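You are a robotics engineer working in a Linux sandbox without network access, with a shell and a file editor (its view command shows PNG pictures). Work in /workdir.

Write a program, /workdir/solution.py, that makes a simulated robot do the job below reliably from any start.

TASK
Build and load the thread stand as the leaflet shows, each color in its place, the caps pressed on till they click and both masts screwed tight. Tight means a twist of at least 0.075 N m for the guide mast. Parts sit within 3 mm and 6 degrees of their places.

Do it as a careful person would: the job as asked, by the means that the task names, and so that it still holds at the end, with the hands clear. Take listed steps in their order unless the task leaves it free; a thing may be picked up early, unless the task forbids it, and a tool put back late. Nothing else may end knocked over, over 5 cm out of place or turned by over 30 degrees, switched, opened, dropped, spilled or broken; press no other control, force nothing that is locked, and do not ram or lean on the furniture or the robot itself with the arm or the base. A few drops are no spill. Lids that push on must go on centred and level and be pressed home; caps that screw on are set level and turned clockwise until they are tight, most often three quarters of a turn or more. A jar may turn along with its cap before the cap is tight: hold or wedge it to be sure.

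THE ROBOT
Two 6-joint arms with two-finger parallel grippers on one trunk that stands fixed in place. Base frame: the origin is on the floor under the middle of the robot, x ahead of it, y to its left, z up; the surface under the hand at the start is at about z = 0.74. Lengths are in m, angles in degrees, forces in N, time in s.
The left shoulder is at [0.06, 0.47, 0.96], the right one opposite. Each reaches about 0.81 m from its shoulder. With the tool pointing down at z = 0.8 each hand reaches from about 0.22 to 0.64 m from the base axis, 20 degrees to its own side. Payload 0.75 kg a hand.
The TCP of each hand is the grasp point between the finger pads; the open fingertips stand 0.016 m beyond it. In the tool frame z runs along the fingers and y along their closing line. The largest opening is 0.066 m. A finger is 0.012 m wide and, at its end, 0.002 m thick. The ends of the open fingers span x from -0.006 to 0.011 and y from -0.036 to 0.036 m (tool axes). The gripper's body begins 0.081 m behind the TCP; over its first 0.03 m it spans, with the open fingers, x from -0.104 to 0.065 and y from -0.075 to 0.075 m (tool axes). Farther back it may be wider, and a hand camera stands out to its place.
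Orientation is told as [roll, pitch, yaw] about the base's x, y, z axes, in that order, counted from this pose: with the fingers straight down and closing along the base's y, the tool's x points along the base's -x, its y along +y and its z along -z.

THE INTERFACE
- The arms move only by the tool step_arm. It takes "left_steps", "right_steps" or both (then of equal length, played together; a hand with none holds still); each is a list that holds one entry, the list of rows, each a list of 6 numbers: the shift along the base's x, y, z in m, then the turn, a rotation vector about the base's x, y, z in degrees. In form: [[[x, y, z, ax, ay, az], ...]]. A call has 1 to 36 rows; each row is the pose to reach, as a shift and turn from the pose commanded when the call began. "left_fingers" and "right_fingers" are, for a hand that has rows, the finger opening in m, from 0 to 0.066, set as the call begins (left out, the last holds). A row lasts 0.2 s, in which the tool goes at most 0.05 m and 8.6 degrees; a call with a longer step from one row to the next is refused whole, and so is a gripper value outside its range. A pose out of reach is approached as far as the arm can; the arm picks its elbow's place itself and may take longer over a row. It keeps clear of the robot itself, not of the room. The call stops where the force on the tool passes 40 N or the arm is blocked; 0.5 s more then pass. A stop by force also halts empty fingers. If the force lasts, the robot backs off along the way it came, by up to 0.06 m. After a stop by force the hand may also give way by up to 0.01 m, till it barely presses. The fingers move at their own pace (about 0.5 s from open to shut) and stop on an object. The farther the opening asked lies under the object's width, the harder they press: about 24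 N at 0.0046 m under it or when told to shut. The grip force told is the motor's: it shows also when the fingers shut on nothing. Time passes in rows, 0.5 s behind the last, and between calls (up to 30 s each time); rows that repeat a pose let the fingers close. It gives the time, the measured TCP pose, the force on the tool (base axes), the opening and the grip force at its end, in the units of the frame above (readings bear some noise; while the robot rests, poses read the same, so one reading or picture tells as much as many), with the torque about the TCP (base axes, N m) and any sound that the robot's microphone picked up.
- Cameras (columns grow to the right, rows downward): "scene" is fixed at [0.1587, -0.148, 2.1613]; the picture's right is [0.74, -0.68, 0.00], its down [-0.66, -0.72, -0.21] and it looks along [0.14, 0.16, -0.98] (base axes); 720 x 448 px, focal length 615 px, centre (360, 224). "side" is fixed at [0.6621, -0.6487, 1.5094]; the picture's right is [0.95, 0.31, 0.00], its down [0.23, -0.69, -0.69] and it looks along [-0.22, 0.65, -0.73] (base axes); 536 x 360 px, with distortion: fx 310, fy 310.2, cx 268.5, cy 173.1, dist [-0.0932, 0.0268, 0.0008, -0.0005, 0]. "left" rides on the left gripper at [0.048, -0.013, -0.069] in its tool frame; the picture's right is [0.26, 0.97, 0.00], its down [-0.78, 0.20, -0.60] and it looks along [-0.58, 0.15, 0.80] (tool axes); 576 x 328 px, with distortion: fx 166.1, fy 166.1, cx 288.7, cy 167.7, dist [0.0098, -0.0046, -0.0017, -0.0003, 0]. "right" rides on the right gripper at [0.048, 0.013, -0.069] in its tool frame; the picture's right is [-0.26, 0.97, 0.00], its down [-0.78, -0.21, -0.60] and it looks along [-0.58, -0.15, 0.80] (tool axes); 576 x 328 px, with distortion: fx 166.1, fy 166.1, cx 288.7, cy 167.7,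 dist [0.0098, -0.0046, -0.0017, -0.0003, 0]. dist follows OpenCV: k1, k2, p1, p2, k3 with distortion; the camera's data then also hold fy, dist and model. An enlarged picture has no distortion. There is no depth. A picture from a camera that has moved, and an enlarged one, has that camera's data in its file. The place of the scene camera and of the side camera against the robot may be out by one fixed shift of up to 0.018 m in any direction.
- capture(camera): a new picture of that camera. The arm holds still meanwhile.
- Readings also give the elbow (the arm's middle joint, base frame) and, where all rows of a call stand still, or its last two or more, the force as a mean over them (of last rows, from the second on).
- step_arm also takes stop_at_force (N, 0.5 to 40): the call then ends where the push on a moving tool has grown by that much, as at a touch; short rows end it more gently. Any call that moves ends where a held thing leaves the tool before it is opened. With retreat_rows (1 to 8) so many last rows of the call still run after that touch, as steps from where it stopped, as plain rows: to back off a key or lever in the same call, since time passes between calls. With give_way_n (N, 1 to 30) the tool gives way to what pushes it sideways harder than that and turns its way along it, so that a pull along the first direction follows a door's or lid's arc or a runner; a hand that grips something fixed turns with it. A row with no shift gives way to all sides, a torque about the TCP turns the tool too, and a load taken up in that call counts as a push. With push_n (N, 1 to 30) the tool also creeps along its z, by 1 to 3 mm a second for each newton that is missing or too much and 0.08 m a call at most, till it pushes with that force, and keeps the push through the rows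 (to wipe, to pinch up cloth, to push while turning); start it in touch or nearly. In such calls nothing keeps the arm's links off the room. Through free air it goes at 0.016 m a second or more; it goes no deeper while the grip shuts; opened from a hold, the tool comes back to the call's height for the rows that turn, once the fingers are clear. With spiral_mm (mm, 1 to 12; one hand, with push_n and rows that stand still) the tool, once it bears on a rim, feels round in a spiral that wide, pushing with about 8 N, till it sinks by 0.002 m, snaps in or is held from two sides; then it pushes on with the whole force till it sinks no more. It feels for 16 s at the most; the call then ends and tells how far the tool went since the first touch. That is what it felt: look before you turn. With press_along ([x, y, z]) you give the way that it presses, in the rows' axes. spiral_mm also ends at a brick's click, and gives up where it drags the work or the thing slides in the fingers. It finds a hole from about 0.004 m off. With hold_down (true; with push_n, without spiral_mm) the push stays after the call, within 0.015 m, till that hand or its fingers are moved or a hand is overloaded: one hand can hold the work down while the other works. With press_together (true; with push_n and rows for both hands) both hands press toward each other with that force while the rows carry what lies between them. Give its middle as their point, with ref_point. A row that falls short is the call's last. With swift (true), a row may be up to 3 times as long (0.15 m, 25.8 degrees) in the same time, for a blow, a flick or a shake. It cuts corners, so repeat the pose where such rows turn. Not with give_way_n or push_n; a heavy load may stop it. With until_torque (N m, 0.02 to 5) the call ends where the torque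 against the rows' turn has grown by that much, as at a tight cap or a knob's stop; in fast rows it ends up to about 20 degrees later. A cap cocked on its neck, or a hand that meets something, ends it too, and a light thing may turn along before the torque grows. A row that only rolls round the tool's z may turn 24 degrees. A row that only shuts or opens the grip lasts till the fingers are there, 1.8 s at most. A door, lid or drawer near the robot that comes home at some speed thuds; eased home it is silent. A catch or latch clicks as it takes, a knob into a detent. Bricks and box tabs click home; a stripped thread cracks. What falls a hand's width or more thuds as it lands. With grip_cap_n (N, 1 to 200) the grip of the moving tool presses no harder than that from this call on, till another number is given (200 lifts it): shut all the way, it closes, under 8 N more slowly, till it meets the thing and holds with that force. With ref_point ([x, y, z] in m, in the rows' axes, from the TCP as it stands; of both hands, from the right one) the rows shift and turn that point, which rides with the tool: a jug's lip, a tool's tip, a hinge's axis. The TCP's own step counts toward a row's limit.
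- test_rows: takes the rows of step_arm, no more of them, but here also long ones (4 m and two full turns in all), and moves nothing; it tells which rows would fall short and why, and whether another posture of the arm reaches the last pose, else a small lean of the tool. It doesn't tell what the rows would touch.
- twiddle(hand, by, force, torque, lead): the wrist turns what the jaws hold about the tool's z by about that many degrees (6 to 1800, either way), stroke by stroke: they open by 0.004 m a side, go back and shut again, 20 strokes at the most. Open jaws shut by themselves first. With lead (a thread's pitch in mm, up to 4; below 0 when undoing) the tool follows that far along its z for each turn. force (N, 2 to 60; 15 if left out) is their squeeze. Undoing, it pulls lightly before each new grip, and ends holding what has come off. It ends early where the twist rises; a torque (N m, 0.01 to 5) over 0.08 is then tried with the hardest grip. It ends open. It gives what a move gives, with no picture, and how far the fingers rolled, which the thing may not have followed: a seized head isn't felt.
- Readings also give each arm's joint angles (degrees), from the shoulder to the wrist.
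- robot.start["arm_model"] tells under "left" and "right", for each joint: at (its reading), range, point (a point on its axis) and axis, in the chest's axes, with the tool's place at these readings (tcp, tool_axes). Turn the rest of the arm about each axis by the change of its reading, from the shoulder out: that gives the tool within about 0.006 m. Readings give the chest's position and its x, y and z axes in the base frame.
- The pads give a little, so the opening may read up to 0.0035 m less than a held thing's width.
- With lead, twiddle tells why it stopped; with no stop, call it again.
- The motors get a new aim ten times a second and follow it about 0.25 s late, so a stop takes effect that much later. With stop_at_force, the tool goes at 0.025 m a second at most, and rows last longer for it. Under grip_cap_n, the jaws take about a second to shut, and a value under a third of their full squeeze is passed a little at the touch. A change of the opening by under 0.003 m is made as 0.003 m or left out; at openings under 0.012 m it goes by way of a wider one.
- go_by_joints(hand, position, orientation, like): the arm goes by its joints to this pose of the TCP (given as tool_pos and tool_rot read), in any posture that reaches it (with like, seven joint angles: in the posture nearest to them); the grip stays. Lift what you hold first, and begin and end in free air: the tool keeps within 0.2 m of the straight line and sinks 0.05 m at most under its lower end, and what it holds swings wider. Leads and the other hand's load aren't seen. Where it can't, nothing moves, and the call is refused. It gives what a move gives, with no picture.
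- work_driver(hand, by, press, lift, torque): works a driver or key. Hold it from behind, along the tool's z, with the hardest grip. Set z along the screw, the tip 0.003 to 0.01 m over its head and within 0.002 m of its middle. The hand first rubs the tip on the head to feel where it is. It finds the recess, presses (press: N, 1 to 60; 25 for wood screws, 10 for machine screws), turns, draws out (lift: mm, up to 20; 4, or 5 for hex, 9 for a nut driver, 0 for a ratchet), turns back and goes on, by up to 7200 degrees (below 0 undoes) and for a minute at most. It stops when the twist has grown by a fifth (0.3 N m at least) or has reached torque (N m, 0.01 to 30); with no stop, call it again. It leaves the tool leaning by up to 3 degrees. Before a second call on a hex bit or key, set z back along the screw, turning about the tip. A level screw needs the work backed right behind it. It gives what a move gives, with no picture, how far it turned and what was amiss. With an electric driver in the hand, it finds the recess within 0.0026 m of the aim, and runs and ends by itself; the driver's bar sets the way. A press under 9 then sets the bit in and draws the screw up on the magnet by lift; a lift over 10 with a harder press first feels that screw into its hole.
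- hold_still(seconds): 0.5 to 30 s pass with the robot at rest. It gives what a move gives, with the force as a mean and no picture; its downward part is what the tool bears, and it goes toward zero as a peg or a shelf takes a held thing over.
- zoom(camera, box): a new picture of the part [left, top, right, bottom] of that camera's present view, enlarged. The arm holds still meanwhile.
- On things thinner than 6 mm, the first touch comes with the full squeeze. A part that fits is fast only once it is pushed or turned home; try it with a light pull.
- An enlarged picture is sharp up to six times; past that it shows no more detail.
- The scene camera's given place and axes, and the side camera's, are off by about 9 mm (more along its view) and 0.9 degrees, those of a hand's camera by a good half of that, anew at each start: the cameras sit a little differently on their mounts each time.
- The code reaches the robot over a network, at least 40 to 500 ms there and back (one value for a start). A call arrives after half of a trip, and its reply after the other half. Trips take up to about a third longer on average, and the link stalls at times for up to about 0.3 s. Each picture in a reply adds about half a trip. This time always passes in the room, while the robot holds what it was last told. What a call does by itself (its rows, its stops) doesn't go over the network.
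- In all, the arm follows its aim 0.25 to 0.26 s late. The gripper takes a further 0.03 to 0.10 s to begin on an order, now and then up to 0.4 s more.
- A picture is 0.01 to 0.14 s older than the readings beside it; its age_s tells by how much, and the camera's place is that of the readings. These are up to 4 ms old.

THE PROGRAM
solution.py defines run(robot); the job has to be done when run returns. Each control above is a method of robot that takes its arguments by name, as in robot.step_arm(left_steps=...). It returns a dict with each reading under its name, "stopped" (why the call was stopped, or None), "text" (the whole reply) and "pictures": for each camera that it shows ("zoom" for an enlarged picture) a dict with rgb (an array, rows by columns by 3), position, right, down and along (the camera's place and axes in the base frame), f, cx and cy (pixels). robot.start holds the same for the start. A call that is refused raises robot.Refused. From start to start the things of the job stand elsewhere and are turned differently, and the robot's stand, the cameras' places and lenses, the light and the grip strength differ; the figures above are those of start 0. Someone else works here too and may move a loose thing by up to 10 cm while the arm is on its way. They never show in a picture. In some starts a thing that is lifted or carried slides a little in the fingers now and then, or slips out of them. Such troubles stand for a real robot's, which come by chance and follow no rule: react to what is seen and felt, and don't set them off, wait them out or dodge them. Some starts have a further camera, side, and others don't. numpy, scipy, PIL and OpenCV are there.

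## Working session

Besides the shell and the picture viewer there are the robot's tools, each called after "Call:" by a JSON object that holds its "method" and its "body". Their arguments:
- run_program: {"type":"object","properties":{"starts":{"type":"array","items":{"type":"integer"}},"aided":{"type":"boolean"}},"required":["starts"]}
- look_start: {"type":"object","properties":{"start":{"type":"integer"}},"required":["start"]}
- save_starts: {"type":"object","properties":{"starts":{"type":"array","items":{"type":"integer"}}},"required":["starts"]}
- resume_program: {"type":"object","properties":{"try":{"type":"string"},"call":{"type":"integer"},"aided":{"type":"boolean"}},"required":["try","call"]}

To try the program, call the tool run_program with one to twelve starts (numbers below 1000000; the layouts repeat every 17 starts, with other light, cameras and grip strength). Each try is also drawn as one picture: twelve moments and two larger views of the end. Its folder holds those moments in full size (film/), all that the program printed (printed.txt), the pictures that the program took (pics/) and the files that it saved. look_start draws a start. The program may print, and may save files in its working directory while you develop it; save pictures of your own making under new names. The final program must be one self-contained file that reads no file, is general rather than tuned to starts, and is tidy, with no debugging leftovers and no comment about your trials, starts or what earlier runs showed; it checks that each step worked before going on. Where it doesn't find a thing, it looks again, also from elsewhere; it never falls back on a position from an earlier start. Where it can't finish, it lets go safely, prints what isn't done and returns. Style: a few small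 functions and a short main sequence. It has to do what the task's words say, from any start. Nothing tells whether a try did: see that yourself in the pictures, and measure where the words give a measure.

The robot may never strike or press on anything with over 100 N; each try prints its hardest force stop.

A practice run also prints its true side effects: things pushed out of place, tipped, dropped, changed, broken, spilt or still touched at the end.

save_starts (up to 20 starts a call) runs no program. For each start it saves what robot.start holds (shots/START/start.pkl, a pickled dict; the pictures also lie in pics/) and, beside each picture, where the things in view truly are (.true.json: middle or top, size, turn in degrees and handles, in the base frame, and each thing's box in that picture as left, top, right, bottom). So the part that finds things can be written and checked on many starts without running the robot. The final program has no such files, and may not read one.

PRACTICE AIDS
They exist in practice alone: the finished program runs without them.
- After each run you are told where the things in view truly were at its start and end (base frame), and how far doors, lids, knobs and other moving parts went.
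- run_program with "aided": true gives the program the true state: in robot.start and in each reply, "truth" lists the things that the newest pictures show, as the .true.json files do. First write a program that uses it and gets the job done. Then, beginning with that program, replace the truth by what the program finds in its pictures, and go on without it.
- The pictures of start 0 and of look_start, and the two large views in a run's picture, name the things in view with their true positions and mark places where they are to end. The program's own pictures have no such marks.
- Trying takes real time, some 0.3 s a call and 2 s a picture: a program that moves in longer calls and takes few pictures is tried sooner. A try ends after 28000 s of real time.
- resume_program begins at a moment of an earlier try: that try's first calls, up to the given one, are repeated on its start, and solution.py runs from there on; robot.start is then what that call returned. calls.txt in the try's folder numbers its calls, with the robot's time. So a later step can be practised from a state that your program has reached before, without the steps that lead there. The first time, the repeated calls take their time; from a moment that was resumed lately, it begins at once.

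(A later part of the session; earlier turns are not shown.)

View /workdir/pics/m2.png

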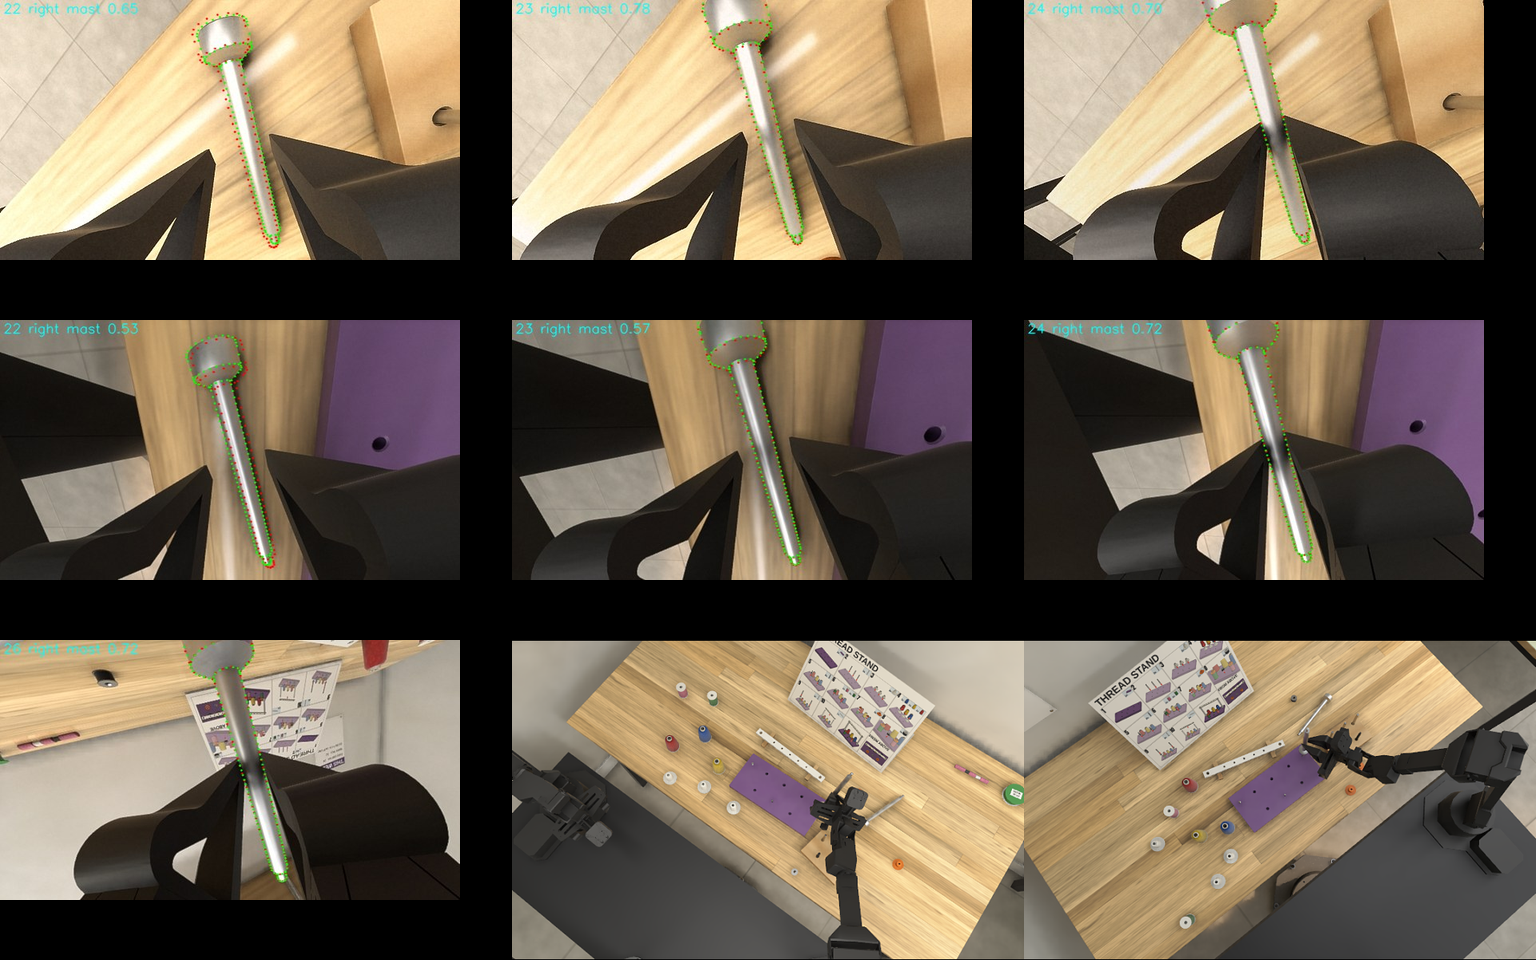

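```bash
cd /workdir; wc -l src/* dev/*.py; cat src/10_geometry.py src/20_parts.py
```

```text
   211 src/10_geometry.py
    50 src/20_parts.py
    70 src/30_kinematics.py
   142 src/40_vision.py
   176 src/50_world.py
   110 src/60_robot.py
    85 src/65_motion.py
   145 src/66_survey.py
    96 src/68_look.py
   150 src/70_plan.py
   134 src/75_handle.py
    53 src/80_job.py
    15 dev/build.py
    38 dev/bundle.py
  1480 dev/core.py
    26 dev/dims.py
    86 dev/lib0.py
    21 dev/maps.py
    11 dev/mont.py
    10 dev/pics.py
    37 dev/plan_all.py
    33 dev/replay.py
    19 dev/t_cap.py
    49 dev/t_close.py
    23 dev/t_collect.py
    20 dev/t_jit.py
    47 dev/t_mast.py
    68 dev/t_pin.py
     8 dev/t_prep.py
    19 dev/t_reach.py
    58 dev/trace.py
   141 dev/vis0.py
  3631 total
"""Builds and loads the thread stand.

Edge models of the parts are fitted to enlarged pictures. One Kalman filter turns these fits into the
places of all things and into the errors of the arms and cameras; the arms are steered by that estimate.
"""
import heapq
from collections import namedtuple
from functools import cached_property, lru_cache
from itertools import permutations, product

import cv2
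import numpy as np
from scipy.spatial.transform import Rotation

MM, DEG = 0.001, np.pi / 180
TABLE = 0.74
UP = np.array([0.0, 0.0, 1.0])
norm = np.linalg.norm


class Failed(Exception):
    """A step didn't work."""


# ---------------------------------------------------------------- frames and solids

def frame(p=(0, 0, 0), R=np.eye(3)):
    T = np.eye(4)
    T[:3, :3], T[:3, 3] = R, p
    return T


def inv(T):
    return frame(-T[:3, :3].T @ T[:3, 3], T[:3, :3].T)


def put(T, points):
    return np.asarray(points) @ T[:3, :3].T + T[:3, 3]


def turn(vector):
    return cv2.Rodrigues(np.asarray(vector, float))[0]


def twist(x):
    return frame(x[:3], turn(x[3:6]))


def untwist(T):
    return np.r_[T[:3, 3], Rotation.from_matrix(T[:3, :3]).as_rotvec()]


def unit(v):
    return v / (norm(v, axis=-1, keepdims=True) + 1e-12)


def raised(T, height):
    return frame([0, 0, height]) @ T


def jacobian(f, x, columns=None, step=1e-5):
    value = f(x)
    J = np.zeros((len(value), len(x)))
    for i in range(len(x)) if columns is None else columns:
        nudged = x.copy()
        nudged[i] += step
        J[:, i] = (f(nudged) - value) / step
    return value, J


def circle(r, z, gap):
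    a = np.linspace(0, 2 * np.pi, max(10, int(2 * np.pi * r / gap)), endpoint=False)
    return np.c_[r * np.cos(a), r * np.sin(a), z + 0 * a, -np.sin(a), np.cos(a), 0 * a]


class Lathe:
    """A solid turned about z, from its (radius, height) profile in mm, with bores (radius, height, chamfer)."""

    def __init__(self, profile, bores=(), at=(0, 0, 0)):
        self.profile, self.bores = np.reshape(profile, (-1, 2)) * MM, np.reshape(bores, (-1, 3)) * MM
        self.at = np.array(at) * MM
        bands = np.c_[self.profile[:-1], self.profile[1:]]
        self.bands = bands[bands[:, 3] > bands[:, 1]]

    def edges(self, eye, gap):
        """Points and tangents of its circles and of its outline as seen from eye."""
        eye = eye - self.at
        found = [circle(r, z, gap) for r, z in self.profile]
        for r, z, chamfer in self.bores:
            mouth, throat = circle(r + abs(chamfer), z, gap), circle(r, z - chamfer, gap)
            throat[:, :3] += (eye - throat[:, :3]) * chamfer / (eye[2] - z + chamfer + 1e-9)
            found += [mouth, throat[norm(throat[:, :2], axis=1) < r + 0.7 * abs(chamfer)]]
        for r0, z0, r1, z1 in self.bands:
            cos = (r0 + (r1 - r0) / (z1 - z0) * (eye[2] - z0)) / (norm(eye[:2]) + 1e-9)
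            if abs(cos) < 1 and z1 - z0 > 0.7 * gap:
                for a in np.arctan2(eye[1], eye[0]) + np.arccos(cos) * np.array([1, -1]):
                    out = np.array([np.cos(a), np.sin(a), 0])
                    found.append(along(r0 * out + z0 * UP, r1 * out + z1 * UP, gap))
        return np.vstack(found) + np.r_[self.at, 0, 0, 0]

    def hides(self, eye, points, grow):
        """Which of the points lie behind it."""
        d, p = eye - points + 1e-9, points - self.at
        r0, z0, r1, z1 = self.bands.T[:, :, None]
        ta, tb = (z0 - grow - p[:, 2]) / d[:, 2], (z1 + grow - p[:, 2]) / d[:, 2]
        first, last = np.maximum(np.minimum(ta, tb), 0), np.minimum(np.maximum(ta, tb), 1)
        slope = (r1 - r0) / (z1 - z0)
        r, dr = r0 + grow + slope * (p[:, 2] - z0), slope * d[:, 2]
        a = d[:, 0] ** 2 + d[:, 1] ** 2 - dr ** 2
        b = p[:, 0] * d[:, 0] + p[:, 1] * d[:, 1] - r * dr
        c = p[:, 0] ** 2 + p[:, 1] ** 2 - r ** 2
        nearest = np.clip(-b / np.maximum(a, 1e-12), first, np.maximum(first, last))
        inside = np.min([a * t * t + 2 * b * t + c for t in (first, last, nearest)], 0) < 0
        return ((first < last) & inside).any(0)

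    def distance(self, points):
        p = points - self.at
        r0, z0, r1, z1 = self.bands.T[:, :, None]
        z = np.clip(p[:, 2], z0, z1)
        out = np.hypot(p[:, 0], p[:, 1]) - r0 - (r1 - r0) * (z - z0) / (z1 - z0)
        return np.hypot(np.maximum(out, 0), p[:, 2] - z).min(0, initial=1.0)

    def surface(self, gap):
        rings = [np.zeros((0, 3))]
        for r0, z0, r1, z1 in self.bands:
            a = np.linspace(0, 2 * np.pi, max(6, int(2 * np.pi * r0 / gap)), endpoint=False)
            for t in np.linspace(0, 1, 2 + int((z1 - z0) / gap)):
                r = r0 + t * (r1 - r0)
                rings.append(np.c_[r * np.cos(a), r * np.sin(a), z0 + t * (z1 - z0) + 0 * a])
        return np.vstack(rings) + self.at


class Wedge:
    """A solid between two upright rectangles (x0, x1, y0, y1, z) in mm."""

    def __init__(self, low, high):
        self.corners = np.array([[[[x, y, e[4]] for x in e[:2]] for y in e[2:4]] for e in (low, high)]) * MM
        faces = [np.take(self.corners, side, axis) for axis in range(3) for side in range(2)]
        normals = unit(np.array([np.cross(f[1, 1] - f[0, 0], f[1, 0] - f[0, 1]) for f in faces]))
        middles = np.array([f.mean((0, 1)) for f in faces])
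        self.normals = normals * np.sign(((middles - middles.mean(0)) * normals).sum(1))[:, None]
        self.offsets = (self.normals * middles).sum(1)

    def edges(self, eye, gap):
        ends = [np.moveaxis(self.corners, axis, 2).reshape(4, 2, 3) for axis in range(3)]
        return np.vstack([along(a, b, 1.5 * gap) for a, b in np.vstack(ends)])

    def hides(self, eye, points, grow):
        rate = (eye - points) @ self.normals.T + 1e-12
        t = (self.offsets + grow - points @ self.normals.T) / rate
        return np.where(rate < 0, t, 0).max(1, initial=0) < np.where(rate > 0, t, 1).min(1, initial=1)

    def distance(self, points):
        return norm(np.maximum(points @ self.normals.T - self.offsets, 0), axis=1)

    def surface(self, gap):
        grid = self.corners
        for axis in range(3):
            a, b = np.split(grid, 2, axis)
            steps = np.linspace(0, 1, 2 + int(norm(b - a, axis=-1).max() / gap))
            grid = np.concatenate([a + t * (b - a) for t in steps], axis)
        shell = np.ones(grid.shape[:3], bool)
        shell[1:-1, 1:-1, 1:-1] = False
        return grid[shell]


def box(x0, x1, y0, y1, z0, z1):
    return Wedge((x0, x1, y0, y1, z0), (x0, x1, y0, y1, z1))


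def along(a, b, gap):
    n = max(1, int(norm(b - a) / gap + 0.3))
    return np.c_[a + np.outer((np.arange(n) + 0.5) / n, b - a), np.tile(unit(b - a), (n, 1))]


class Shape:
    """A union of solids."""

    def __init__(self, *solids):
        self.solids = solids
        self.points = np.vstack([s.surface(9 * MM) for s in solids])
        self.middle, self.half = (self.points.max(0) + self.points.min(0)) / 2, np.ptp(self.points, axis=0) / 2
        self.radius = norm(self.points - self.middle, axis=1).max() + 2 * MM

    def hides(self, eye, points, grow=-0.15 * MM):
        hidden = ((self.middle - eye) @ unit(points - eye).T).clip(0) ** 2 > norm(self.middle - eye) ** 2 - self.radius ** 2
        if hidden.any():
            hidden[hidden] = np.any([s.hides(eye, points[hidden], grow) for s in self.solids], 0)
        return hidden

    def edges(self, eye, gap):
        found = np.vstack([s.edges(eye, gap) for s in self.solids])
        found = found[~self.hides(eye, found[:, :3])]
        return found[:, :3], found[:, 3:]

    def distance(self, points):
        return np.min([s.distance(points) for s in self.solids], 0)


class Wire:
    """Bare edges, given by their ends in mm."""

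    def __init__(self, lines):
        self.lines = np.array(lines) * MM
        self.points = self.lines.reshape(-1, 3)
        self.middle = self.points.mean(0)

    def edges(self, eye, gap):
        found = np.vstack([along(a, b, gap) for a, b in self.lines])
        return found[:, :3], found[:, 3:]


# ---------------------------------------------------------------- the parts, each with its origin under its middle

BASE_TOP, REST_TOP, PIN_FOOT = 21, 12, 8
CONE_HOLES = [(35, 70), (35, 0), (35, -70)]
SPOOL_HOLES = [(-35, 70), (-35, -70)]
MAST_STUDS = [(35, 128), (35, -128)]
BOBBIN_STUD = (-35, 0)
BLOCK_HOLES = {'cone pin': [(25, 50), (25, 0), (25, -50)], 'spool pin': [(-25, 25), (-25, -25)]}

SHAPES = {
    'base': Shape(box(-69.8, 69.8, -149.8, 149.8, 1.8, BASE_TOP - 0.2),
                  *[Lathe([], [(4.2, BASE_TOP, 1.2)], (x, y, 0)) for x, y in CONE_HOLES + SPOOL_HOLES],
                  *[Lathe([(3, 0), (3, 13), (2, 14)], at=(x, y, BASE_TOP)) for x, y in MAST_STUDS],
                  Lathe([(2.8, 0), (2.8, 16), (1.8, 17)], at=(*BOBBIN_STUD, BASE_TOP))),
    'block': Shape(box(-50, 50, -75, 75, 0, 24),
                   *[Lathe([], [(5.6, 24, 0)], (x, y, 0)) for holes in BLOCK_HOLES.values() for x, y in holes]),
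    'cone pin': Shape(Lathe([(2.8, 0), (4, 1.2), (4, 88.8), (2.8, 90)])),
    'spool pin': Shape(Lathe([(2.8, 0), (4, 1.2), (4, 65), (3, 65), (3, 75), (2, 76)])),
    'seat': Shape(Lathe([(23, 0), (23, 4), (12.5, 4), (8.85, 32)], [(4.25, 32, 0)])),
    'cone': Shape(Lathe([(21.4, 0), (21.6, 3.8), (16.5, 59.6), (13, 65), (8.65, 65), (8.05, 70)], [(5.85, 70, 0)])),
    'reel': Shape(Lathe([(17, 0), (17, 3), (15.7, 3), (15.7, 47), (17, 47), (17, 50)], [(4.3, 50, 1)])),
    'cap': Shape(Lathe([(18, 0), (18, 3), (8.5, 3), (8.5, 15), (7.5, 16)], [(3.2, 16, 0)])),
    'bobbin': Shape(Lathe([(10.4, 0), (10.4, 0.8), (9.3, 0.8), (9.3, 10.9), (10.4, 10.9), (10.4, 11.7)], [(3.1, 11.7, 1)])),
    'mast': Shape(Lathe([(16, 0), (16, 13.4), (7, 18.8), (7, 160), (4, 160), (4, 173), (3, 174)], [(3.3, 0, -1)])),
    'guide': Shape(box(-11, 11, -142, 142, 0, 8.6), *[Lathe([], [(4.4, 8.6, 0.5)], (0, y, 0)) for _, y in MAST_STUDS],
                   *[Lathe([], [(2.85, 8.6, 0)], (0, y, 0)) for y in (-70, -35, 0, 35, 70)]),
    'rests': Shape(*[box(-30, 30, y - 7, y + 7, -REST_TOP, 0) for y in (95, -95)]),
    'leaflet': Shape(Wedge((0, 8, -215, 215, 0), (150, 158, -215, 215, 265))),
}
ROUND = ('cone pin', 'spool pin', 'seat', 'cone', 'reel', 'cap', 'bobbin', 'mast')

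OPEN = 0.066
PALM = [box(-22, 22, -75, 75, -101, -74), box(-42, 14, -27, 27, -150, -100), box(-30, 30, -40, 40, -215, -140),
        box(-160, -40, -26, 26, -138, -82), box(20, 65, -28, 28, -97, -68)]


def fingers(width, sides=(1, -1)):
    """The solids of the fingers at this opening, in the tool's frame."""
    half = width / MM / 2
    cuts = [(-22, 22, 7.5, 27, -76), (-29, 28, 7, 27, -53), (-23, 26, 5.5, 27, -38), (-2.5, 8.5, 0, 2, 16)]
    return [Wedge(*[(x0, x1, s * (half + y0), s * (half + y1), z) for x0, x1, y0, y1, z in pair])
            for s in sides for pair in zip(cuts, cuts[1:])]


def finger_edges(width):
    """The edges of the fingertips that the hand's own camera sees."""
    lines = [((-0.9, 0, 16), (8.9, 0, 16)), ((-0.9, 0, 16), (-9.5, 2.4, -8)), ((8.9, 2.1, 16), (13, 10.9, -4))]
    return Wire([[(x, s * (width / MM / 2 + y - 0.12), z) for x, y, z in line] for line in lines for s in (1, -1)])
```

```bash
cd /workdir; cat src/30_kinematics.py src/60_robot.py src/65_motion.py
```

```text
# ---------------------------------------------------------------- kinematics

SIDE = {'left': 1, 'right': -1}
OTHER = {'left': 'right', 'right': 'left'}
SHOULDER = {hand: np.array([0.06, 0.47 * side, 0.96]) for hand, side in SIDE.items()}
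UPPER, FOREARM, WRIST = np.array([0.06, 0, 0.3]), 0.3, 0.1997
FLANGE = np.array([[0, 0, 1.0], [0, 1, 0], [-1, 0, 0]])
DOWN = np.diag([-1.0, 1, -1])
LIMITS = np.array([[-170, 170], [-95, 65], [28, 165], [-150, 150], [-98, 118], [-168, 168]]) * DEG

# An arm's errors: joint zeros, their passing changes, the shoulder's place, link lengths, the camera's seat.
ZEROS, DRIFT, STAND, LINKS, SEAT = slice(0, 6), slice(6, 12), slice(12, 18), slice(18, 20), slice(20, 26)
DRIFT_SPREAD = np.array([0.04, 0.05, 0.06, 0.15, 0.15, 0.15]) * DEG
ARM_SPREAD = np.r_[np.array([1, 1, 1.2, 3, 3, 3]) * DEG, DRIFT_SPREAD, [8 * MM] * 3, [0.3 * DEG] * 3,
                   [1.5 * MM] * 2, [5 * MM] * 3, [0.4 * DEG] * 3]
NO_ERRORS = np.zeros(len(ARM_SPREAD))


def about(axis, angle):
    return turn(np.eye(3)[axis] * angle)


def links(hand, q, errors=NO_ERRORS):
    """Elbow, wrist and tool pose at the joint readings q."""
    q = q + errors[ZEROS] + errors[DRIFT]
    R = turn(errors[STAND][3:]) @ about(2, q[0]) @ about(1, q[1])
    elbow = SHOULDER[hand] + errors[STAND][:3] + R @ (UPPER + errors[LINKS][0] * UP)
    R = R @ about(1, q[2] - np.pi / 2)
    wrist = elbow + R[:, 0] * (FOREARM + errors[LINKS][1])
    R = R @ about(0, q[3]) @ about(1, q[4]) @ about(0, q[5]) @ FLANGE
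    return elbow, wrist, frame(wrist + WRIST * R[:, 2], R)


def forward(hand, q, errors=NO_ERRORS):
    return links(hand, q, errors)[2]


def backward(hand, T, errors=NO_ERRORS, near=np.zeros(6)):
    """The joint readings, nearest to near, for one or many tool poses; the arm is stretched if they are too far."""
    T = inv(frame(SHOULDER[hand] + errors[STAND][:3], turn(errors[STAND][3:]))) @ T
    x, y, z = (T[..., :3, 3] - WRIST * T[..., :3, 2]).T
    elbow, forearm = UPPER + errors[LINKS][0] * UP, FOREARM + errors[LINKS][1]
    upper, crank = norm(elbow), np.arctan2(elbow[0], elbow[2])
    bend = np.arccos(np.clip((x * x + y * y + z * z - upper ** 2 - forearm ** 2) / (2 * upper * forearm), -1, 0.972))
    waist = np.arctan2(y, x)
    lean = np.arctan2(np.hypot(x, y), z) - np.arctan2(forearm * np.sin(bend), upper + forearm * np.cos(bend))
    back = Rotation.from_euler('yz', np.array([lean + bend - np.pi / 2, waist]).T).inv().as_matrix()
    M = np.moveaxis(back @ T[..., :3, :3] @ FLANGE.T, (-2, -1), (0, 1))
    q = [waist, lean - crank, bend + crank, np.arctan2(M[1, 0], -M[2, 0]), np.arccos(np.clip(M[0, 0], -1, 1)),
         np.arctan2(M[0, 1], M[0, 2])]
    q = np.array(q).T
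    q, flipped = [(v - errors[ZEROS] - errors[DRIFT] + np.pi) % (2 * np.pi) - np.pi
                  for v in (q, q * [1, 1, 1, 1, -1, 1] + [0, 0, 0, np.pi, 0, np.pi])]
    return np.where((norm(q - near, axis=-1) <= norm(flipped - near, axis=-1))[..., None], q, flipped)


def joint_room(q):
    """How far the joints are from their limits, and the wrist from lying straight."""
    return np.minimum(np.minimum(q - LIMITS[:, 0], LIMITS[:, 1] - q).min(-1), abs(q[..., 4]) - 7 * DEG)


def leaning(heading, tilt):
    """The tool's axes when it leans by tilt from straight down toward the heading."""
    return about(2, heading) @ about(1, -tilt) @ DOWN


def bearing(hand, p):
    return np.arctan2(p[1] - SHOULDER[hand][1], p[0] - SHOULDER[hand][0])


# ---------------------------------------------------------------- driving the robot

PLAY = np.array([0.17, 1.1, 0.4, 0.2, 0.25, 0.2]) * DEG   # friction holds a joint this far either side of its rest
STIFFNESS = np.array([43, 265, 227, 10, 37, 10])          # N m per radian
SAG = np.array([0, -1.2, -0.35, 0, -0.1, 0]) * DEG        # the mean of command minus reading


class Rig:
    """The robot together with the estimate of its world."""

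    def __init__(self, robot):
        self.robot, start = robot, robot.start
        self.lens = {name: start['pictures'][name] for name in ('scene', 'left', 'right')}
        self.world = World(camera_pose(self.lens['scene']))
        self.slack = {hand: np.zeros(6) for hand in SIDE}
        self.take(start)
        for hand in SIDE:
            self.world.mount[hand] = inv(forward(hand, self.world.q[hand])) @ camera_pose(self.lens[hand])

    def take(self, reply):
        """Takes in the readings of a reply."""
        self.reading = reply
        for hand, side in SIDE.items():
            R = Rotation.from_euler('xyz', reply[hand + '_tool_rot'], degrees=True).as_matrix() @ DOWN
            coarse = np.delete(reply[hand + '_joint angles'], 2) * DEG * [-side, 1, 1, -side, 1, -side]
            self.world.moved(hand, polish(hand, frame(reply[hand + '_tool_pos'], R), coarse))
            self.world.width[hand] = reply[hand + '_width']
        return reply

    def call(self, tool, **arguments):
        try:
            return self.take(getattr(self.robot, tool)(**arguments))
        except self.robot.Refused as refusal:
            raise Failed(f'{tool} was refused: {refusal}')

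    def drive(self, hand, path, width=None, pace=1.0, touching=False, **options):
        """Moves through joint readings, with the commands led by what friction will hold back."""
        world, commands = self.world, []
        at, slack = world.q[hand], self.slack[hand]
        before = at + SAG + slack
        for q in path:
            lead = np.where(abs(q - at) > 0.01 * DEG, np.sign(q - at) * PLAY, np.clip(slack, -PLAY, PLAY))
            first, last = at + SAG + slack, q + SAG + lead
            if abs(lead - slack).max() > 0.3 * DEG and abs(q - at).max() < 6 * DEG:
                commands += list(np.linspace(first, at + SAG + lead, 1 + row_count(hand, first, at + SAG + lead, 1))[1:])
                first = commands[-1]
            commands += list(np.linspace(first, last, 1 + row_count(hand, first, last, pace))[1:])
            at, slack = q, lead
        commands.append(commands[-1])
        if width is not None:
            options[hand + '_fingers'] = float(width)
        for i in range(0, len(commands), 36):
            rows = [row(forward(hand, before), forward(hand, c)) for c in commands[i:i + 36]]
            reply = self.call('step_arm', **{hand + '_steps': [rows]}, **options)
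            before = commands[i:i + 36][-1]
            lag = before - SAG - world.q[hand]
            trace('drive', hand, lag, at - world.q[hand], reply)  # DEV
            if reply['stopped'] or ('out of reach' in reply['text'] and abs(lag).max() > 4 * DEG):
                self.slack[hand] = np.zeros(6)
                raise Failed(f"the {hand} hand was stopped: {reply['stopped'] or 'out of reach'}")
        self.slack[hand] = lag if touching else slack + 0.4 * (lag - slack)
        return reply

    def fingers(self, hand, width):
        """Sets the opening and gives the one that is reached."""
        self.call('step_arm', **{hand + '_steps': [[[0.0] * 6] * 3], hand + '_fingers': float(width)})
        return self.world.width[hand]

    def picture(self, camera, points=None, margin=0.0):
        """An enlarged picture around points of the world, or the whole view."""
        lens, world = self.lens[camera], self.world
        size = np.array(lens['rgb'].shape[1::-1])
        middle, half = size / 2, size / 2
        if points is not None:
            seen = put(inv(world.camera(camera)), points)
            depth = np.maximum(seen[:, 2:], 0.02)
            uv = np.array([lens['cx'], lens['cy']]) + lens['f'] * seen[:, :2] / depth
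            low = np.clip((uv - lens['f'] * margin / depth).min(0), 0, size)
            high = np.clip((uv + lens['f'] * margin / depth).max(0), 0, size)
            half = size / 2 * np.clip(((high - low) / size).max(), 1 / 6, 1)
            middle = np.clip((low + high) / 2, half, size - half)
        corners = [int(round(v)) for v in np.r_[middle - half, middle + half]]
        picture = self.robot.zoom(camera=camera, box=corners)['pictures']['zoom']
        if camera in SIDE:
            world.moved(camera, polish(camera, camera_pose(picture) @ inv(world.mount[camera]), world.q[camera]))
        return view_of(camera, picture)


def polish(hand, T, q):
    """The joints near q that give the pose T as read, which is finer than the angles as read."""
    scale = np.r_[[1 / (0.05 * MM)] * 3, [1 / (0.03 * DEG)] * 3]
    for _ in range(2):
        off, J = jacobian(lambda q: scale * untwist(inv(T) @ forward(hand, q)), q)
        q = q - np.linalg.solve(J.T @ J + np.eye(6) / DEG ** 2, J.T @ off)
    return q


def row(origin, T):
    turned = Rotation.from_matrix(T[:3, :3] @ origin[:3, :3].T).as_rotvec(degrees=True)
    return [float(v) for v in np.r_[T[:3, 3] - origin[:3, 3], turned]]


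def row_count(hand, a, b, pace):
    poses = [forward(hand, q) for q in np.linspace(a, b, 7)]
    steps = np.array([untwist(inv(p) @ n) for p, n in zip(poses, poses[1:])]) * 6
    most = max(norm(steps[:, :3], axis=1).max() / 0.045, norm(steps[:, 3:], axis=1).max() / (8 * DEG),
               abs(b - a).max() / (10 * DEG))
    return int(most / pace) + 1



# ---------------------------------------------------------------- moving without touching anything

PLATFORM = Shape(box(-400, 185, -620, 620, 760, 855),
                 *[Lathe([(120, 850), (85, 950), (85, 1050)], at=(60, 470 * side, 0)) for side in SIDE.values()])
HOVER = 45 * MM


def parked(hand):
    return np.array([-90 * SIDE[hand], -35, 130, 0, 85, 0]) * DEG


def obstacles(world, *skip):
    """Shape, middle and inverse pose of all that stands about."""
    found = [(t.shape, world.pose(t)) for t in world.things if t.carrier not in SIDE and t not in skip]
    return [(shape, put(pose, shape.middle), inv(pose)) for shape, pose in found + [(PLATFORM, np.eye(4))]]


def arm_points(world, hand, q, body):
    """Points of the forearm and of the body that the tool carries."""
    elbow, wrist, tool = links(hand, q, world.x[world.arm[hand]])
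    axis = np.linspace(wrist, (wrist + elbow) / 2, 8)
    return np.vstack([put(tool, body), *(axis + 0.035 * way for way in np.r_[np.eye(3), -np.eye(3)])])


def clearance(points, things):
    """How far the points stay from the table and the things, up to 4 cm."""
    least, low, high = min(0.04, points[:, 2].min() - TABLE + 2 * MM), points.min(0), points.max(0)
    for shape, middle, back in things:
        if least > 0 and norm(middle - np.clip(middle, low, high)) < shape.radius + least:
            local = put(back, points)
            near = (abs(local - shape.middle) < shape.half + least).all(1)
            if near.any():
                least = min(least, shape.distance(local[near]).min())
    return least


def line(world, hand, q, T, step=10 * MM):
    """Joint readings along the straight way from the readings q to the tool pose T."""
    start = forward(hand, q, world.x[world.arm[hand]])
    way, path = untwist(inv(start) @ T), [q]
    count = int(max(norm(way[:3]) / step, norm(way[3:]) / (3 * DEG))) + 1
    for i in range(count):
        path.append(world.joints(hand, start @ twist(way * (i + 1) / count), path[-1]))
    return path[1:]


def glide(rig, hand, T, **options):
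    return rig.drive(hand, line(rig.world, hand, rig.world.q[hand], T), **options)


def rise(rig, hand, height, **options):
    return glide(rig, hand, raised(rig.world.tool(hand), height), **options)


def travel(rig, hand, goal, width=None):
    """Goes to the joint readings goal, over the top of whatever stands in the way."""
    world, routes = rig.world, []
    things, ends = obstacles(world), (world.q[hand], goal)
    body = np.vstack([world.hand_shape(hand).points] +
                     [put(world.own(t), t.shape.points) for t in world.things if t.carrier == hand])
    poses = [forward(hand, q, world.x[world.arm[hand]]) for q in ends]
    for top in np.arange(min(T[2, 3] for T in poses), 1.25, 0.03):
        out, back = [np.clip(line(world, hand, q, raised(T, max(top - T[2, 3], 0)), 0.02), *LIMITS.T)
                     for q, T in zip(ends, poses)]
        across = np.linspace(out[-1], back[-1], 2 + int(abs(out[-1] - back[-1]).max() / (3 * DEG)))
        routes.append((min(clearance(arm_points(world, hand, q, body), things) for q in across), [*out, *back[::-1], goal]))
        if routes[-1][0] > 0.03:
            break
    least, path = max(routes, key=lambda route: route[0])
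    if least < 0.01:
        raise Failed(f'there is no free way for the {hand} hand')
    rig.drive(hand, path, width)


def park(rig, hand):
    if abs(rig.world.q[hand] - parked(hand)).max() > 10 * DEG:
        travel(rig, hand, parked(hand))


def reach(rig, hand, T, height, width=None):
    """Brings the hand to a height over the tool pose T, with the other one out of the way."""
    park(rig, OTHER[hand])
    travel(rig, hand, rig.world.joints(hand, raised(T, height), rig.world.joints(hand, T)), width)
```

```bash
cd /workdir; cat src/40_vision.py src/50_world.py
```

```text
# ---------------------------------------------------------------- pictures

def camera_pose(picture):
    U, _, V = np.linalg.svd(np.c_[picture['right'], picture['down'], picture['along']])
    return frame(picture['position'], U @ V)


def view_of(camera, picture):
    return View(camera, picture['rgb'], picture['f'], np.array([picture['cx'], picture['cy']]) - 0.5)


class View:
    """A picture without distortion; poses given to it are in the camera's frame."""

    def __init__(self, camera, rgb, f, centre):
        self.camera, self.rgb, self.f, self.centre = camera, rgb, f, centre
        self.size, self.tensors = np.array(rgb.shape[1::-1]), {}

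    @cached_property
    def lab(self):
        return cv2.cvtColor(self.rgb.astype(np.float32) / 255, cv2.COLOR_RGB2Lab)

    def around(self, points):
        """The part of the view that shows these points."""
        uv = self.pixels(points)
        low, high = np.clip(uv.min(0) - 50, 0, self.size - 9).astype(int), np.maximum(uv.max(0) + 50, 9).astype(int)
        return View(self.camera, self.rgb[low[1]:high[1], low[0]:high[0]], self.f, self.centre - low)

    def pixels(self, points):
        return self.centre + self.f * points[..., :2] / np.maximum(points[..., 2:], 1e-3)

    def shows(self, uv):
        return (uv > 3).all(-1) & (uv < self.size - 4).all(-1)

    def hue(self):
        """Colour, whatever the light's strength."""
        lab = cv2.GaussianBlur(self.lab, (0, 0), 0.8)
        return lab[..., 1:] / (lab[..., :1] + 16)

    def contrast(self, uv, normals, blur):
        """The step in colour across the normals at the pixels uv (n, k, 2)."""
        if blur not in self.tensors:
            self.tensors[blur] = edge_tensor(self.lab, blur)
        return across(cv2.remap(self.tensors[blur], uv.astype(np.float32), None, cv2.INTER_LINEAR), normals)

    def outline(self, shape, C, hiders=(), gap=4):
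        """The shape's visible edge points, with their pixels and normals."""
        eye = inv(C)[:3, 3]
        points, tangents = shape.edges(eye, gap * norm(eye - shape.middle) / self.f)
        seen = put(C, points)
        uv = self.pixels(seen)
        keep = (seen[:, 2] > 0.01) & self.shows(uv)
        for other, pose, grow in hiders:
            back = inv(pose)
            keep[keep] = ~other.hides(back[:3, 3], put(back, seen[keep]), grow)
        way = unit(self.pixels(put(C, points + 1e-4 * tangents)) - uv)
        return points[keep], uv[keep], np.c_[-way[:, 1], way[:, 0]][keep]

    def match(self, uv, normals, reach, blur):
        """The nearest clear edge along each normal, and a weight for it."""
        k = np.arange(-int(2 * reach) - 1, int(2 * reach) + 2) / 2
        e = self.contrast(uv[:, None] + k[:, None] * normals[:, None], normals[:, None], blur)
        inner = e[:, 1:-1]
        merit = np.minimum(inner, 10 + 0.2 * inner) * np.exp(-(k[1:-1] / reach) ** 2)
        merit *= (inner > e[:, :-2]) & (inner >= e[:, 2:])
        i, j = np.arange(len(uv)), merit.argmax(1) + 1
        a, b, c = e[i, j - 1], e[i, j], e[i, j + 1]
        found = merit.max(1) > 0
        offset = np.where(found, k[j] + 0.25 * (a - c) / np.minimum(a - 2 * b + c, -1e-6), 0)
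        return uv + offset[:, None] * normals, found * np.clip((b - 1.5) / 5, 0, 1)

    def slide(self, uv, normals, spread):
        """Merits and shifts of a whole outline whose place has this covariance in pixels."""
        reach = np.minimum(3.5 * np.sqrt(np.diag(spread)) + 2, 130)
        blur = 1.0 if reach.max() < 14 else 1.5 if reach.max() < 35 else 2.5
        shifts = np.stack(np.meshgrid(*[np.arange(-int(r / blur), int(r / blur) + 1) * blur for r in reach]), -1)
        flat, few = shifts.reshape(-1, 2), slice(None, None, 1 + len(uv) // 120)
        merit = np.minimum(self.contrast(uv[few, None] + flat, normals[few, None], blur), 10).mean(0)
        merit *= np.exp(-0.015 * (flat @ np.linalg.inv(spread + np.eye(2)) * flat).sum(1))
        merit = merit.reshape(shifts.shape[:2]).astype(np.float32)
        peaks = (merit == cv2.dilate(merit, np.ones((5, 5)))) & (merit >= 0.8 * merit.max())
        return zip(merit[peaks], shifts[peaks])


def edge_tensor(lab, blur):
    smooth = cv2.GaussianBlur(lab, (0, 0), blur) * np.float32([1, 1.5, 1.5]) * (blur / 13)
    gx, gy = cv2.Scharr(smooth, -1, 1, 0), cv2.Scharr(smooth, -1, 0, 1)
    return np.dstack([(gx * gx).sum(2), (gx * gy).sum(2), (gy * gy).sum(2)])


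def across(tensor, normals):
    (xx, xy, yy), (nx, ny) = np.moveaxis(tensor, -1, 0), np.moveaxis(normals, -1, 0)
    return np.sqrt(np.maximum(3 * (xx * nx * nx + 2 * xy * nx * ny + yy * ny * ny) - 2 * (xx + yy), 0))


def pixel_slopes(view, C, points):
    """How the points' pixels move with a small twist of their frame: (n, 2, 6)."""
    seen = put(C, points)
    moves = np.stack([np.broadcast_to(a, points.shape) for a in np.eye(3)] + [np.cross(a, points) for a in np.eye(3)], 1)
    moves = moves @ C[:3, :3].T
    slopes = (moves[..., :2] - moves[..., 2:] * (seen[:, :2] / seen[:, 2:])[:, None]) * view.f / seen[:, None, 2:]
    return slopes.transpose(0, 2, 1)


def refine(view, shape, C, prior, x, hiders, reaches):
    """Pulls the pose C @ twist(x) onto the edges. Gives x, the picture's information and the share that fits."""
    for reach in reaches:
        points, uv, normals = view.outline(shape, C @ twist(x), hiders)
        if len(points) < 12:
            return x, np.zeros((6, 6)), 0.0
        edge, weight = view.match(uv, normals, reach, 1.5 if reach > 4 else 1.0)
        J = (pixel_slopes(view, C @ twist(x), points) * normals[:, :, None]).sum(1)
        off, step = ((edge - uv) * normals).sum(1), np.zeros(6)
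        for scale in (0.7, 0.4, 0.3, 0.3):
            w = weight / (1 + ((off - J @ step) / (scale * reach)) ** 2)
            H = J.T @ (J * w[:, None])
            step = np.linalg.solve(H + prior, J.T @ (w * off) - prior @ x)
        x = untwist(twist(x) @ twist(step))
    return x, H, np.mean(weight * (abs(off - J @ step) < 1))


def fit(view, shape, C, spread, hiders=()):
    """Fits a shape that is expected at the pose C with this covariance; as refine, but searches first."""
    points, uv, normals = view.outline(shape, C, hiders)
    if len(points) < 12:
        return np.zeros(6), np.zeros((6, 6)), 0.0
    slopes = pixel_slopes(view, C, points)
    J, prior = slopes.mean(0), np.linalg.inv(spread)
    gain = spread @ J.T @ np.linalg.inv(J @ spread @ J.T + 0.1 * np.eye(2))
    left = spread - gain @ J @ spread
    rest = np.sqrt(np.einsum('nai,ij,naj->n', slopes, left, slopes).mean())
    draws = np.random.default_rng(0).multivariate_normal(np.zeros(6), left, int(min(rest ** 2 / 2, 60)), check_valid='ignore')
    starts = []
    for x in np.vstack([np.zeros(6), draws]):
        uv, normals = view.outline(shape, C @ twist(x), hiders)[1:]
        if len(uv) >= 12:
            starts += [(merit, x + gain @ shift) for merit, shift in view.slide(uv, normals, J @ spread @ J.T)]
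    reaches = [r for r in (10, 7, 5) if r < 2.5 * rest] + [3, 2.5, 2, 2]
    fits = [refine(view, shape, C, prior, x, hiders, reaches)
            for _, x in sorted(starts, key=lambda s: -s[0])[:3 + len(draws) // 6]]
    return max(fits, key=lambda f: f[2] * np.exp(-0.01 * f[0] @ prior @ f[0]))

# ---------------------------------------------------------------- the estimate of arms, cameras and things

def spread(flat, height, tilt, yaw=0.01):
    """Standard deviations of a pose, from mm and degrees."""
    return np.r_[np.array([flat, flat, height]) * MM, np.array([tilt, tilt, yaw]) * DEG]


def covariance(deviations, axes):
    """That of a pose whose deviations are told in the frame axes."""
    R = axes[:3, :3]
    A = np.block([[R, np.cross(axes[:3, 3], R.T).T], [0 * R, R]]) * deviations
    return A @ A.T


class Thing:
    """Its pose is kept in the frame of its carrier: a hand's name, another thing, or None for the room."""

    def __init__(self, kind, pose, at, carrier):
        self.kind, self.shape, self.pose, self.at, self.carrier = kind, SHAPES[kind], pose, at, carrier
        self.colour, self.fitting, self.done = None, 0, False

    def __str__(self):
        return f'{self.colour} {self.kind}' if self.colour else self.kind


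class World:
    """An extended Kalman filter."""

    def __init__(self, scene_pose):
        self.x, self.P = np.zeros(0), np.zeros((0, 0))
        self.arm = {hand: self.extend(ARM_SPREAD) for hand in SIDE}
        self.scene, self.scene_pose = self.extend(spread(12, 16, 0.9, 0.9)), scene_pose
        self.q, self.width, self.mount, self.things, self.table = {}, {}, {}, [], None

    def extend(self, deviations):
        at = np.arange(len(deviations)) + len(self.x)
        self.x, self.P = np.pad(self.x, (0, len(at))), np.pad(self.P, (0, len(at)))
        self.P[at, at] = deviations ** 2
        return at

    def add(self, kind, pose=np.eye(4), carrier=None):
        self.things.append(Thing(kind, pose, self.extend(np.zeros(6)), carrier))
        return self.things[-1]

    def all(self, kind):
        return [t for t in self.things if t.kind == kind]

    def table_points(self):
        return put(self.camera('scene'), self.table)

    def tool(self, hand, x=None):
        return forward(hand, self.q[hand], (self.x if x is None else x)[self.arm[hand]])

    def camera(self, name, x=None):
        x = self.x if x is None else x
        if name == 'scene':
            return self.scene_pose @ twist(x[self.scene])
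        return self.tool(name, x) @ self.mount[name] @ twist(x[self.arm[name]][SEAT])

    def own(self, thing, x=None):
        return thing.pose @ twist((self.x if x is None else x)[thing.at])

    def pose(self, item, x=None):
        if isinstance(item, Thing):
            return self.pose(item.carrier, x) @ self.own(item, x)
        return self.tool(item, x) if item else np.eye(4)

    def columns(self, *items):
        """The entries of the state that these things and cameras depend on."""
        return set().union(*[{*i.at, *self.columns(i.carrier)} if isinstance(i, Thing) else self.arm.get(i, self.scene)
                             for i in items if i])

    def joints(self, hand, T, near=np.zeros(6)):
        return backward(hand, T, self.x[self.arm[hand]], near)

    def moved(self, hand, q):
        """Takes new joint readings; the passing joint errors fade as the arm moves."""
        keep = np.exp(-abs(q - self.q.get(hand, q)).max() / (25 * DEG))
        at = self.arm[hand][DRIFT]
        self.x[at] *= keep
        self.P[at] *= keep
        self.P[:, at] *= keep
        self.P[at, at] += (1 - keep ** 2) * DRIFT_SPREAD ** 2
        self.q[hand] = q

    def doubt(self, thing, deviations, point=None, axes=np.eye(4)):
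        """A covariance of the thing's pose, told along the axes and about a point: its origin, if none is given."""
        pose = self.pose(thing)
        return covariance(deviations, inv(pose) @ frame(pose[:3, 3] if point is None else point, axes[:3, :3]))

    def loosen(self, thing, doubt):
        self.P[np.ix_(thing.at, thing.at)] += doubt

    def reset(self, thing, pose, carrier=None):
        """Forgets where the thing was and takes this pose for certain."""
        thing.pose, thing.carrier = pose, carrier
        self.x[thing.at] = self.P[thing.at] = self.P[:, thing.at] = 0

    def hand_over(self, thing, carrier):
        """Gives the thing, where it is, to another carrier."""
        pose_of = lambda x: inv(self.pose(carrier, x)) @ self.pose(thing, x)
        pose, F = pose_of(self.x), np.eye(len(self.x))
        F[thing.at] = jacobian(lambda x: untwist(inv(pose) @ pose_of(x)), self.x, self.columns(thing, carrier))[1]
        self.P = F @ self.P @ F.T
        thing.pose, thing.carrier, self.x[thing.at] = pose, carrier, 0

    def update(self, measure, columns, H, h):
        """Takes a measurement of measure(x) in information form: matrix H and vector h."""
        x = self.x
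        for _ in range(2):
            value, G = jacobian(measure, x, columns)
            K = self.P @ G.T @ np.linalg.inv(np.eye(len(H)) + H @ G @ self.P @ G.T)
            x = self.x + K @ (h - H @ (value + G @ (self.x - x)))
        P = self.P - K @ H @ G @ self.P
        self.x, self.P = x, (P + P.T) / 2

    def insist(self, measure, items, deviations):
        """Takes the knowledge that measure(x) is about zero."""
        self.update(measure, self.columns(*items), np.diag(np.asarray(deviations) ** -2.0), np.zeros(len(deviations)))

    def hand_shape(self, hand):
        return hand_shape(round(self.width[hand], 3))

    def hiders(self, camera, *sought):
        """All that may stand between the camera and what is sought."""
        back = inv(self.camera(camera))
        found = [(t.shape, back @ self.pose(t), 0.5 * MM) for t in self.things if t not in sought]
        for hand in SIDE:
            shape = finger_shape(round(self.width[hand] + 4 * MM, 3)) if hand == camera else self.hand_shape(hand)
            found.append((shape, back @ self.tool(hand), 1.5 * MM))
        return found

    def observe(self, view, shape, item, hiders, least, doubt=0, near=None):
        """Fits the shape of a thing or hand in the view and takes the fit in, if at least this share of it fits.

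        The search covers the covariance near, or else the estimate's own and a doubt whether the thing has moved.
        """
        C = inv(self.camera(view.camera)) @ self.pose(item)
        deviation = lambda x: untwist(inv(self.camera(view.camera, x) @ C) @ self.pose(item, x))
        G = jacobian(deviation, self.x, self.columns(view.camera, item))[1]
        ray = put(inv(C), [0, 0, 0]) - shape.middle
        floor = np.diag(spread(0.08, 0.08, 0.1, 0.1) ** 2)
        floor[:3, :3] += np.outer(ray, ray) * 0.003 ** 2
        S = G @ self.P @ G.T + floor
        search = S + doubt if near is None else near + floor
        x, H, share = fit(view, shape, C, search, hiders)
        pull, soften = np.linalg.solve(search, x), np.linalg.inv(np.eye(6) + H @ floor)
        H, h = soften @ H, soften @ (H @ x + pull)
        moved = evidence(S + doubt, H, h) - evidence(S, H, h)
        trace('see', view, shape, C, x, hiders, share, np.sqrt(x @ pull), item, moved)  # DEV
        if share < least or x @ pull > 36:
            return False
        if moved > 4:
            self.loosen(item, doubt)
        self.update(deviation, self.columns(view.camera, item), H, h)
        return True

    def see(self, view, thing, least, doubt=0, near=None):
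        return self.observe(view, thing.shape, thing, self.hiders(view.camera, thing), least, doubt, near)


def evidence(S, H, h):
    """The log of how well the covariance S accounts for a measurement in information form."""
    return (h @ np.linalg.solve(np.linalg.inv(S) + H, h) - np.linalg.slogdet(np.eye(6) + H @ S)[1]) / 2


@lru_cache(None)
def finger_shape(width):
    return Shape(*fingers(width))


@lru_cache(None)
def hand_shape(width):
    return Shape(*PALM, *fingers(width))
```

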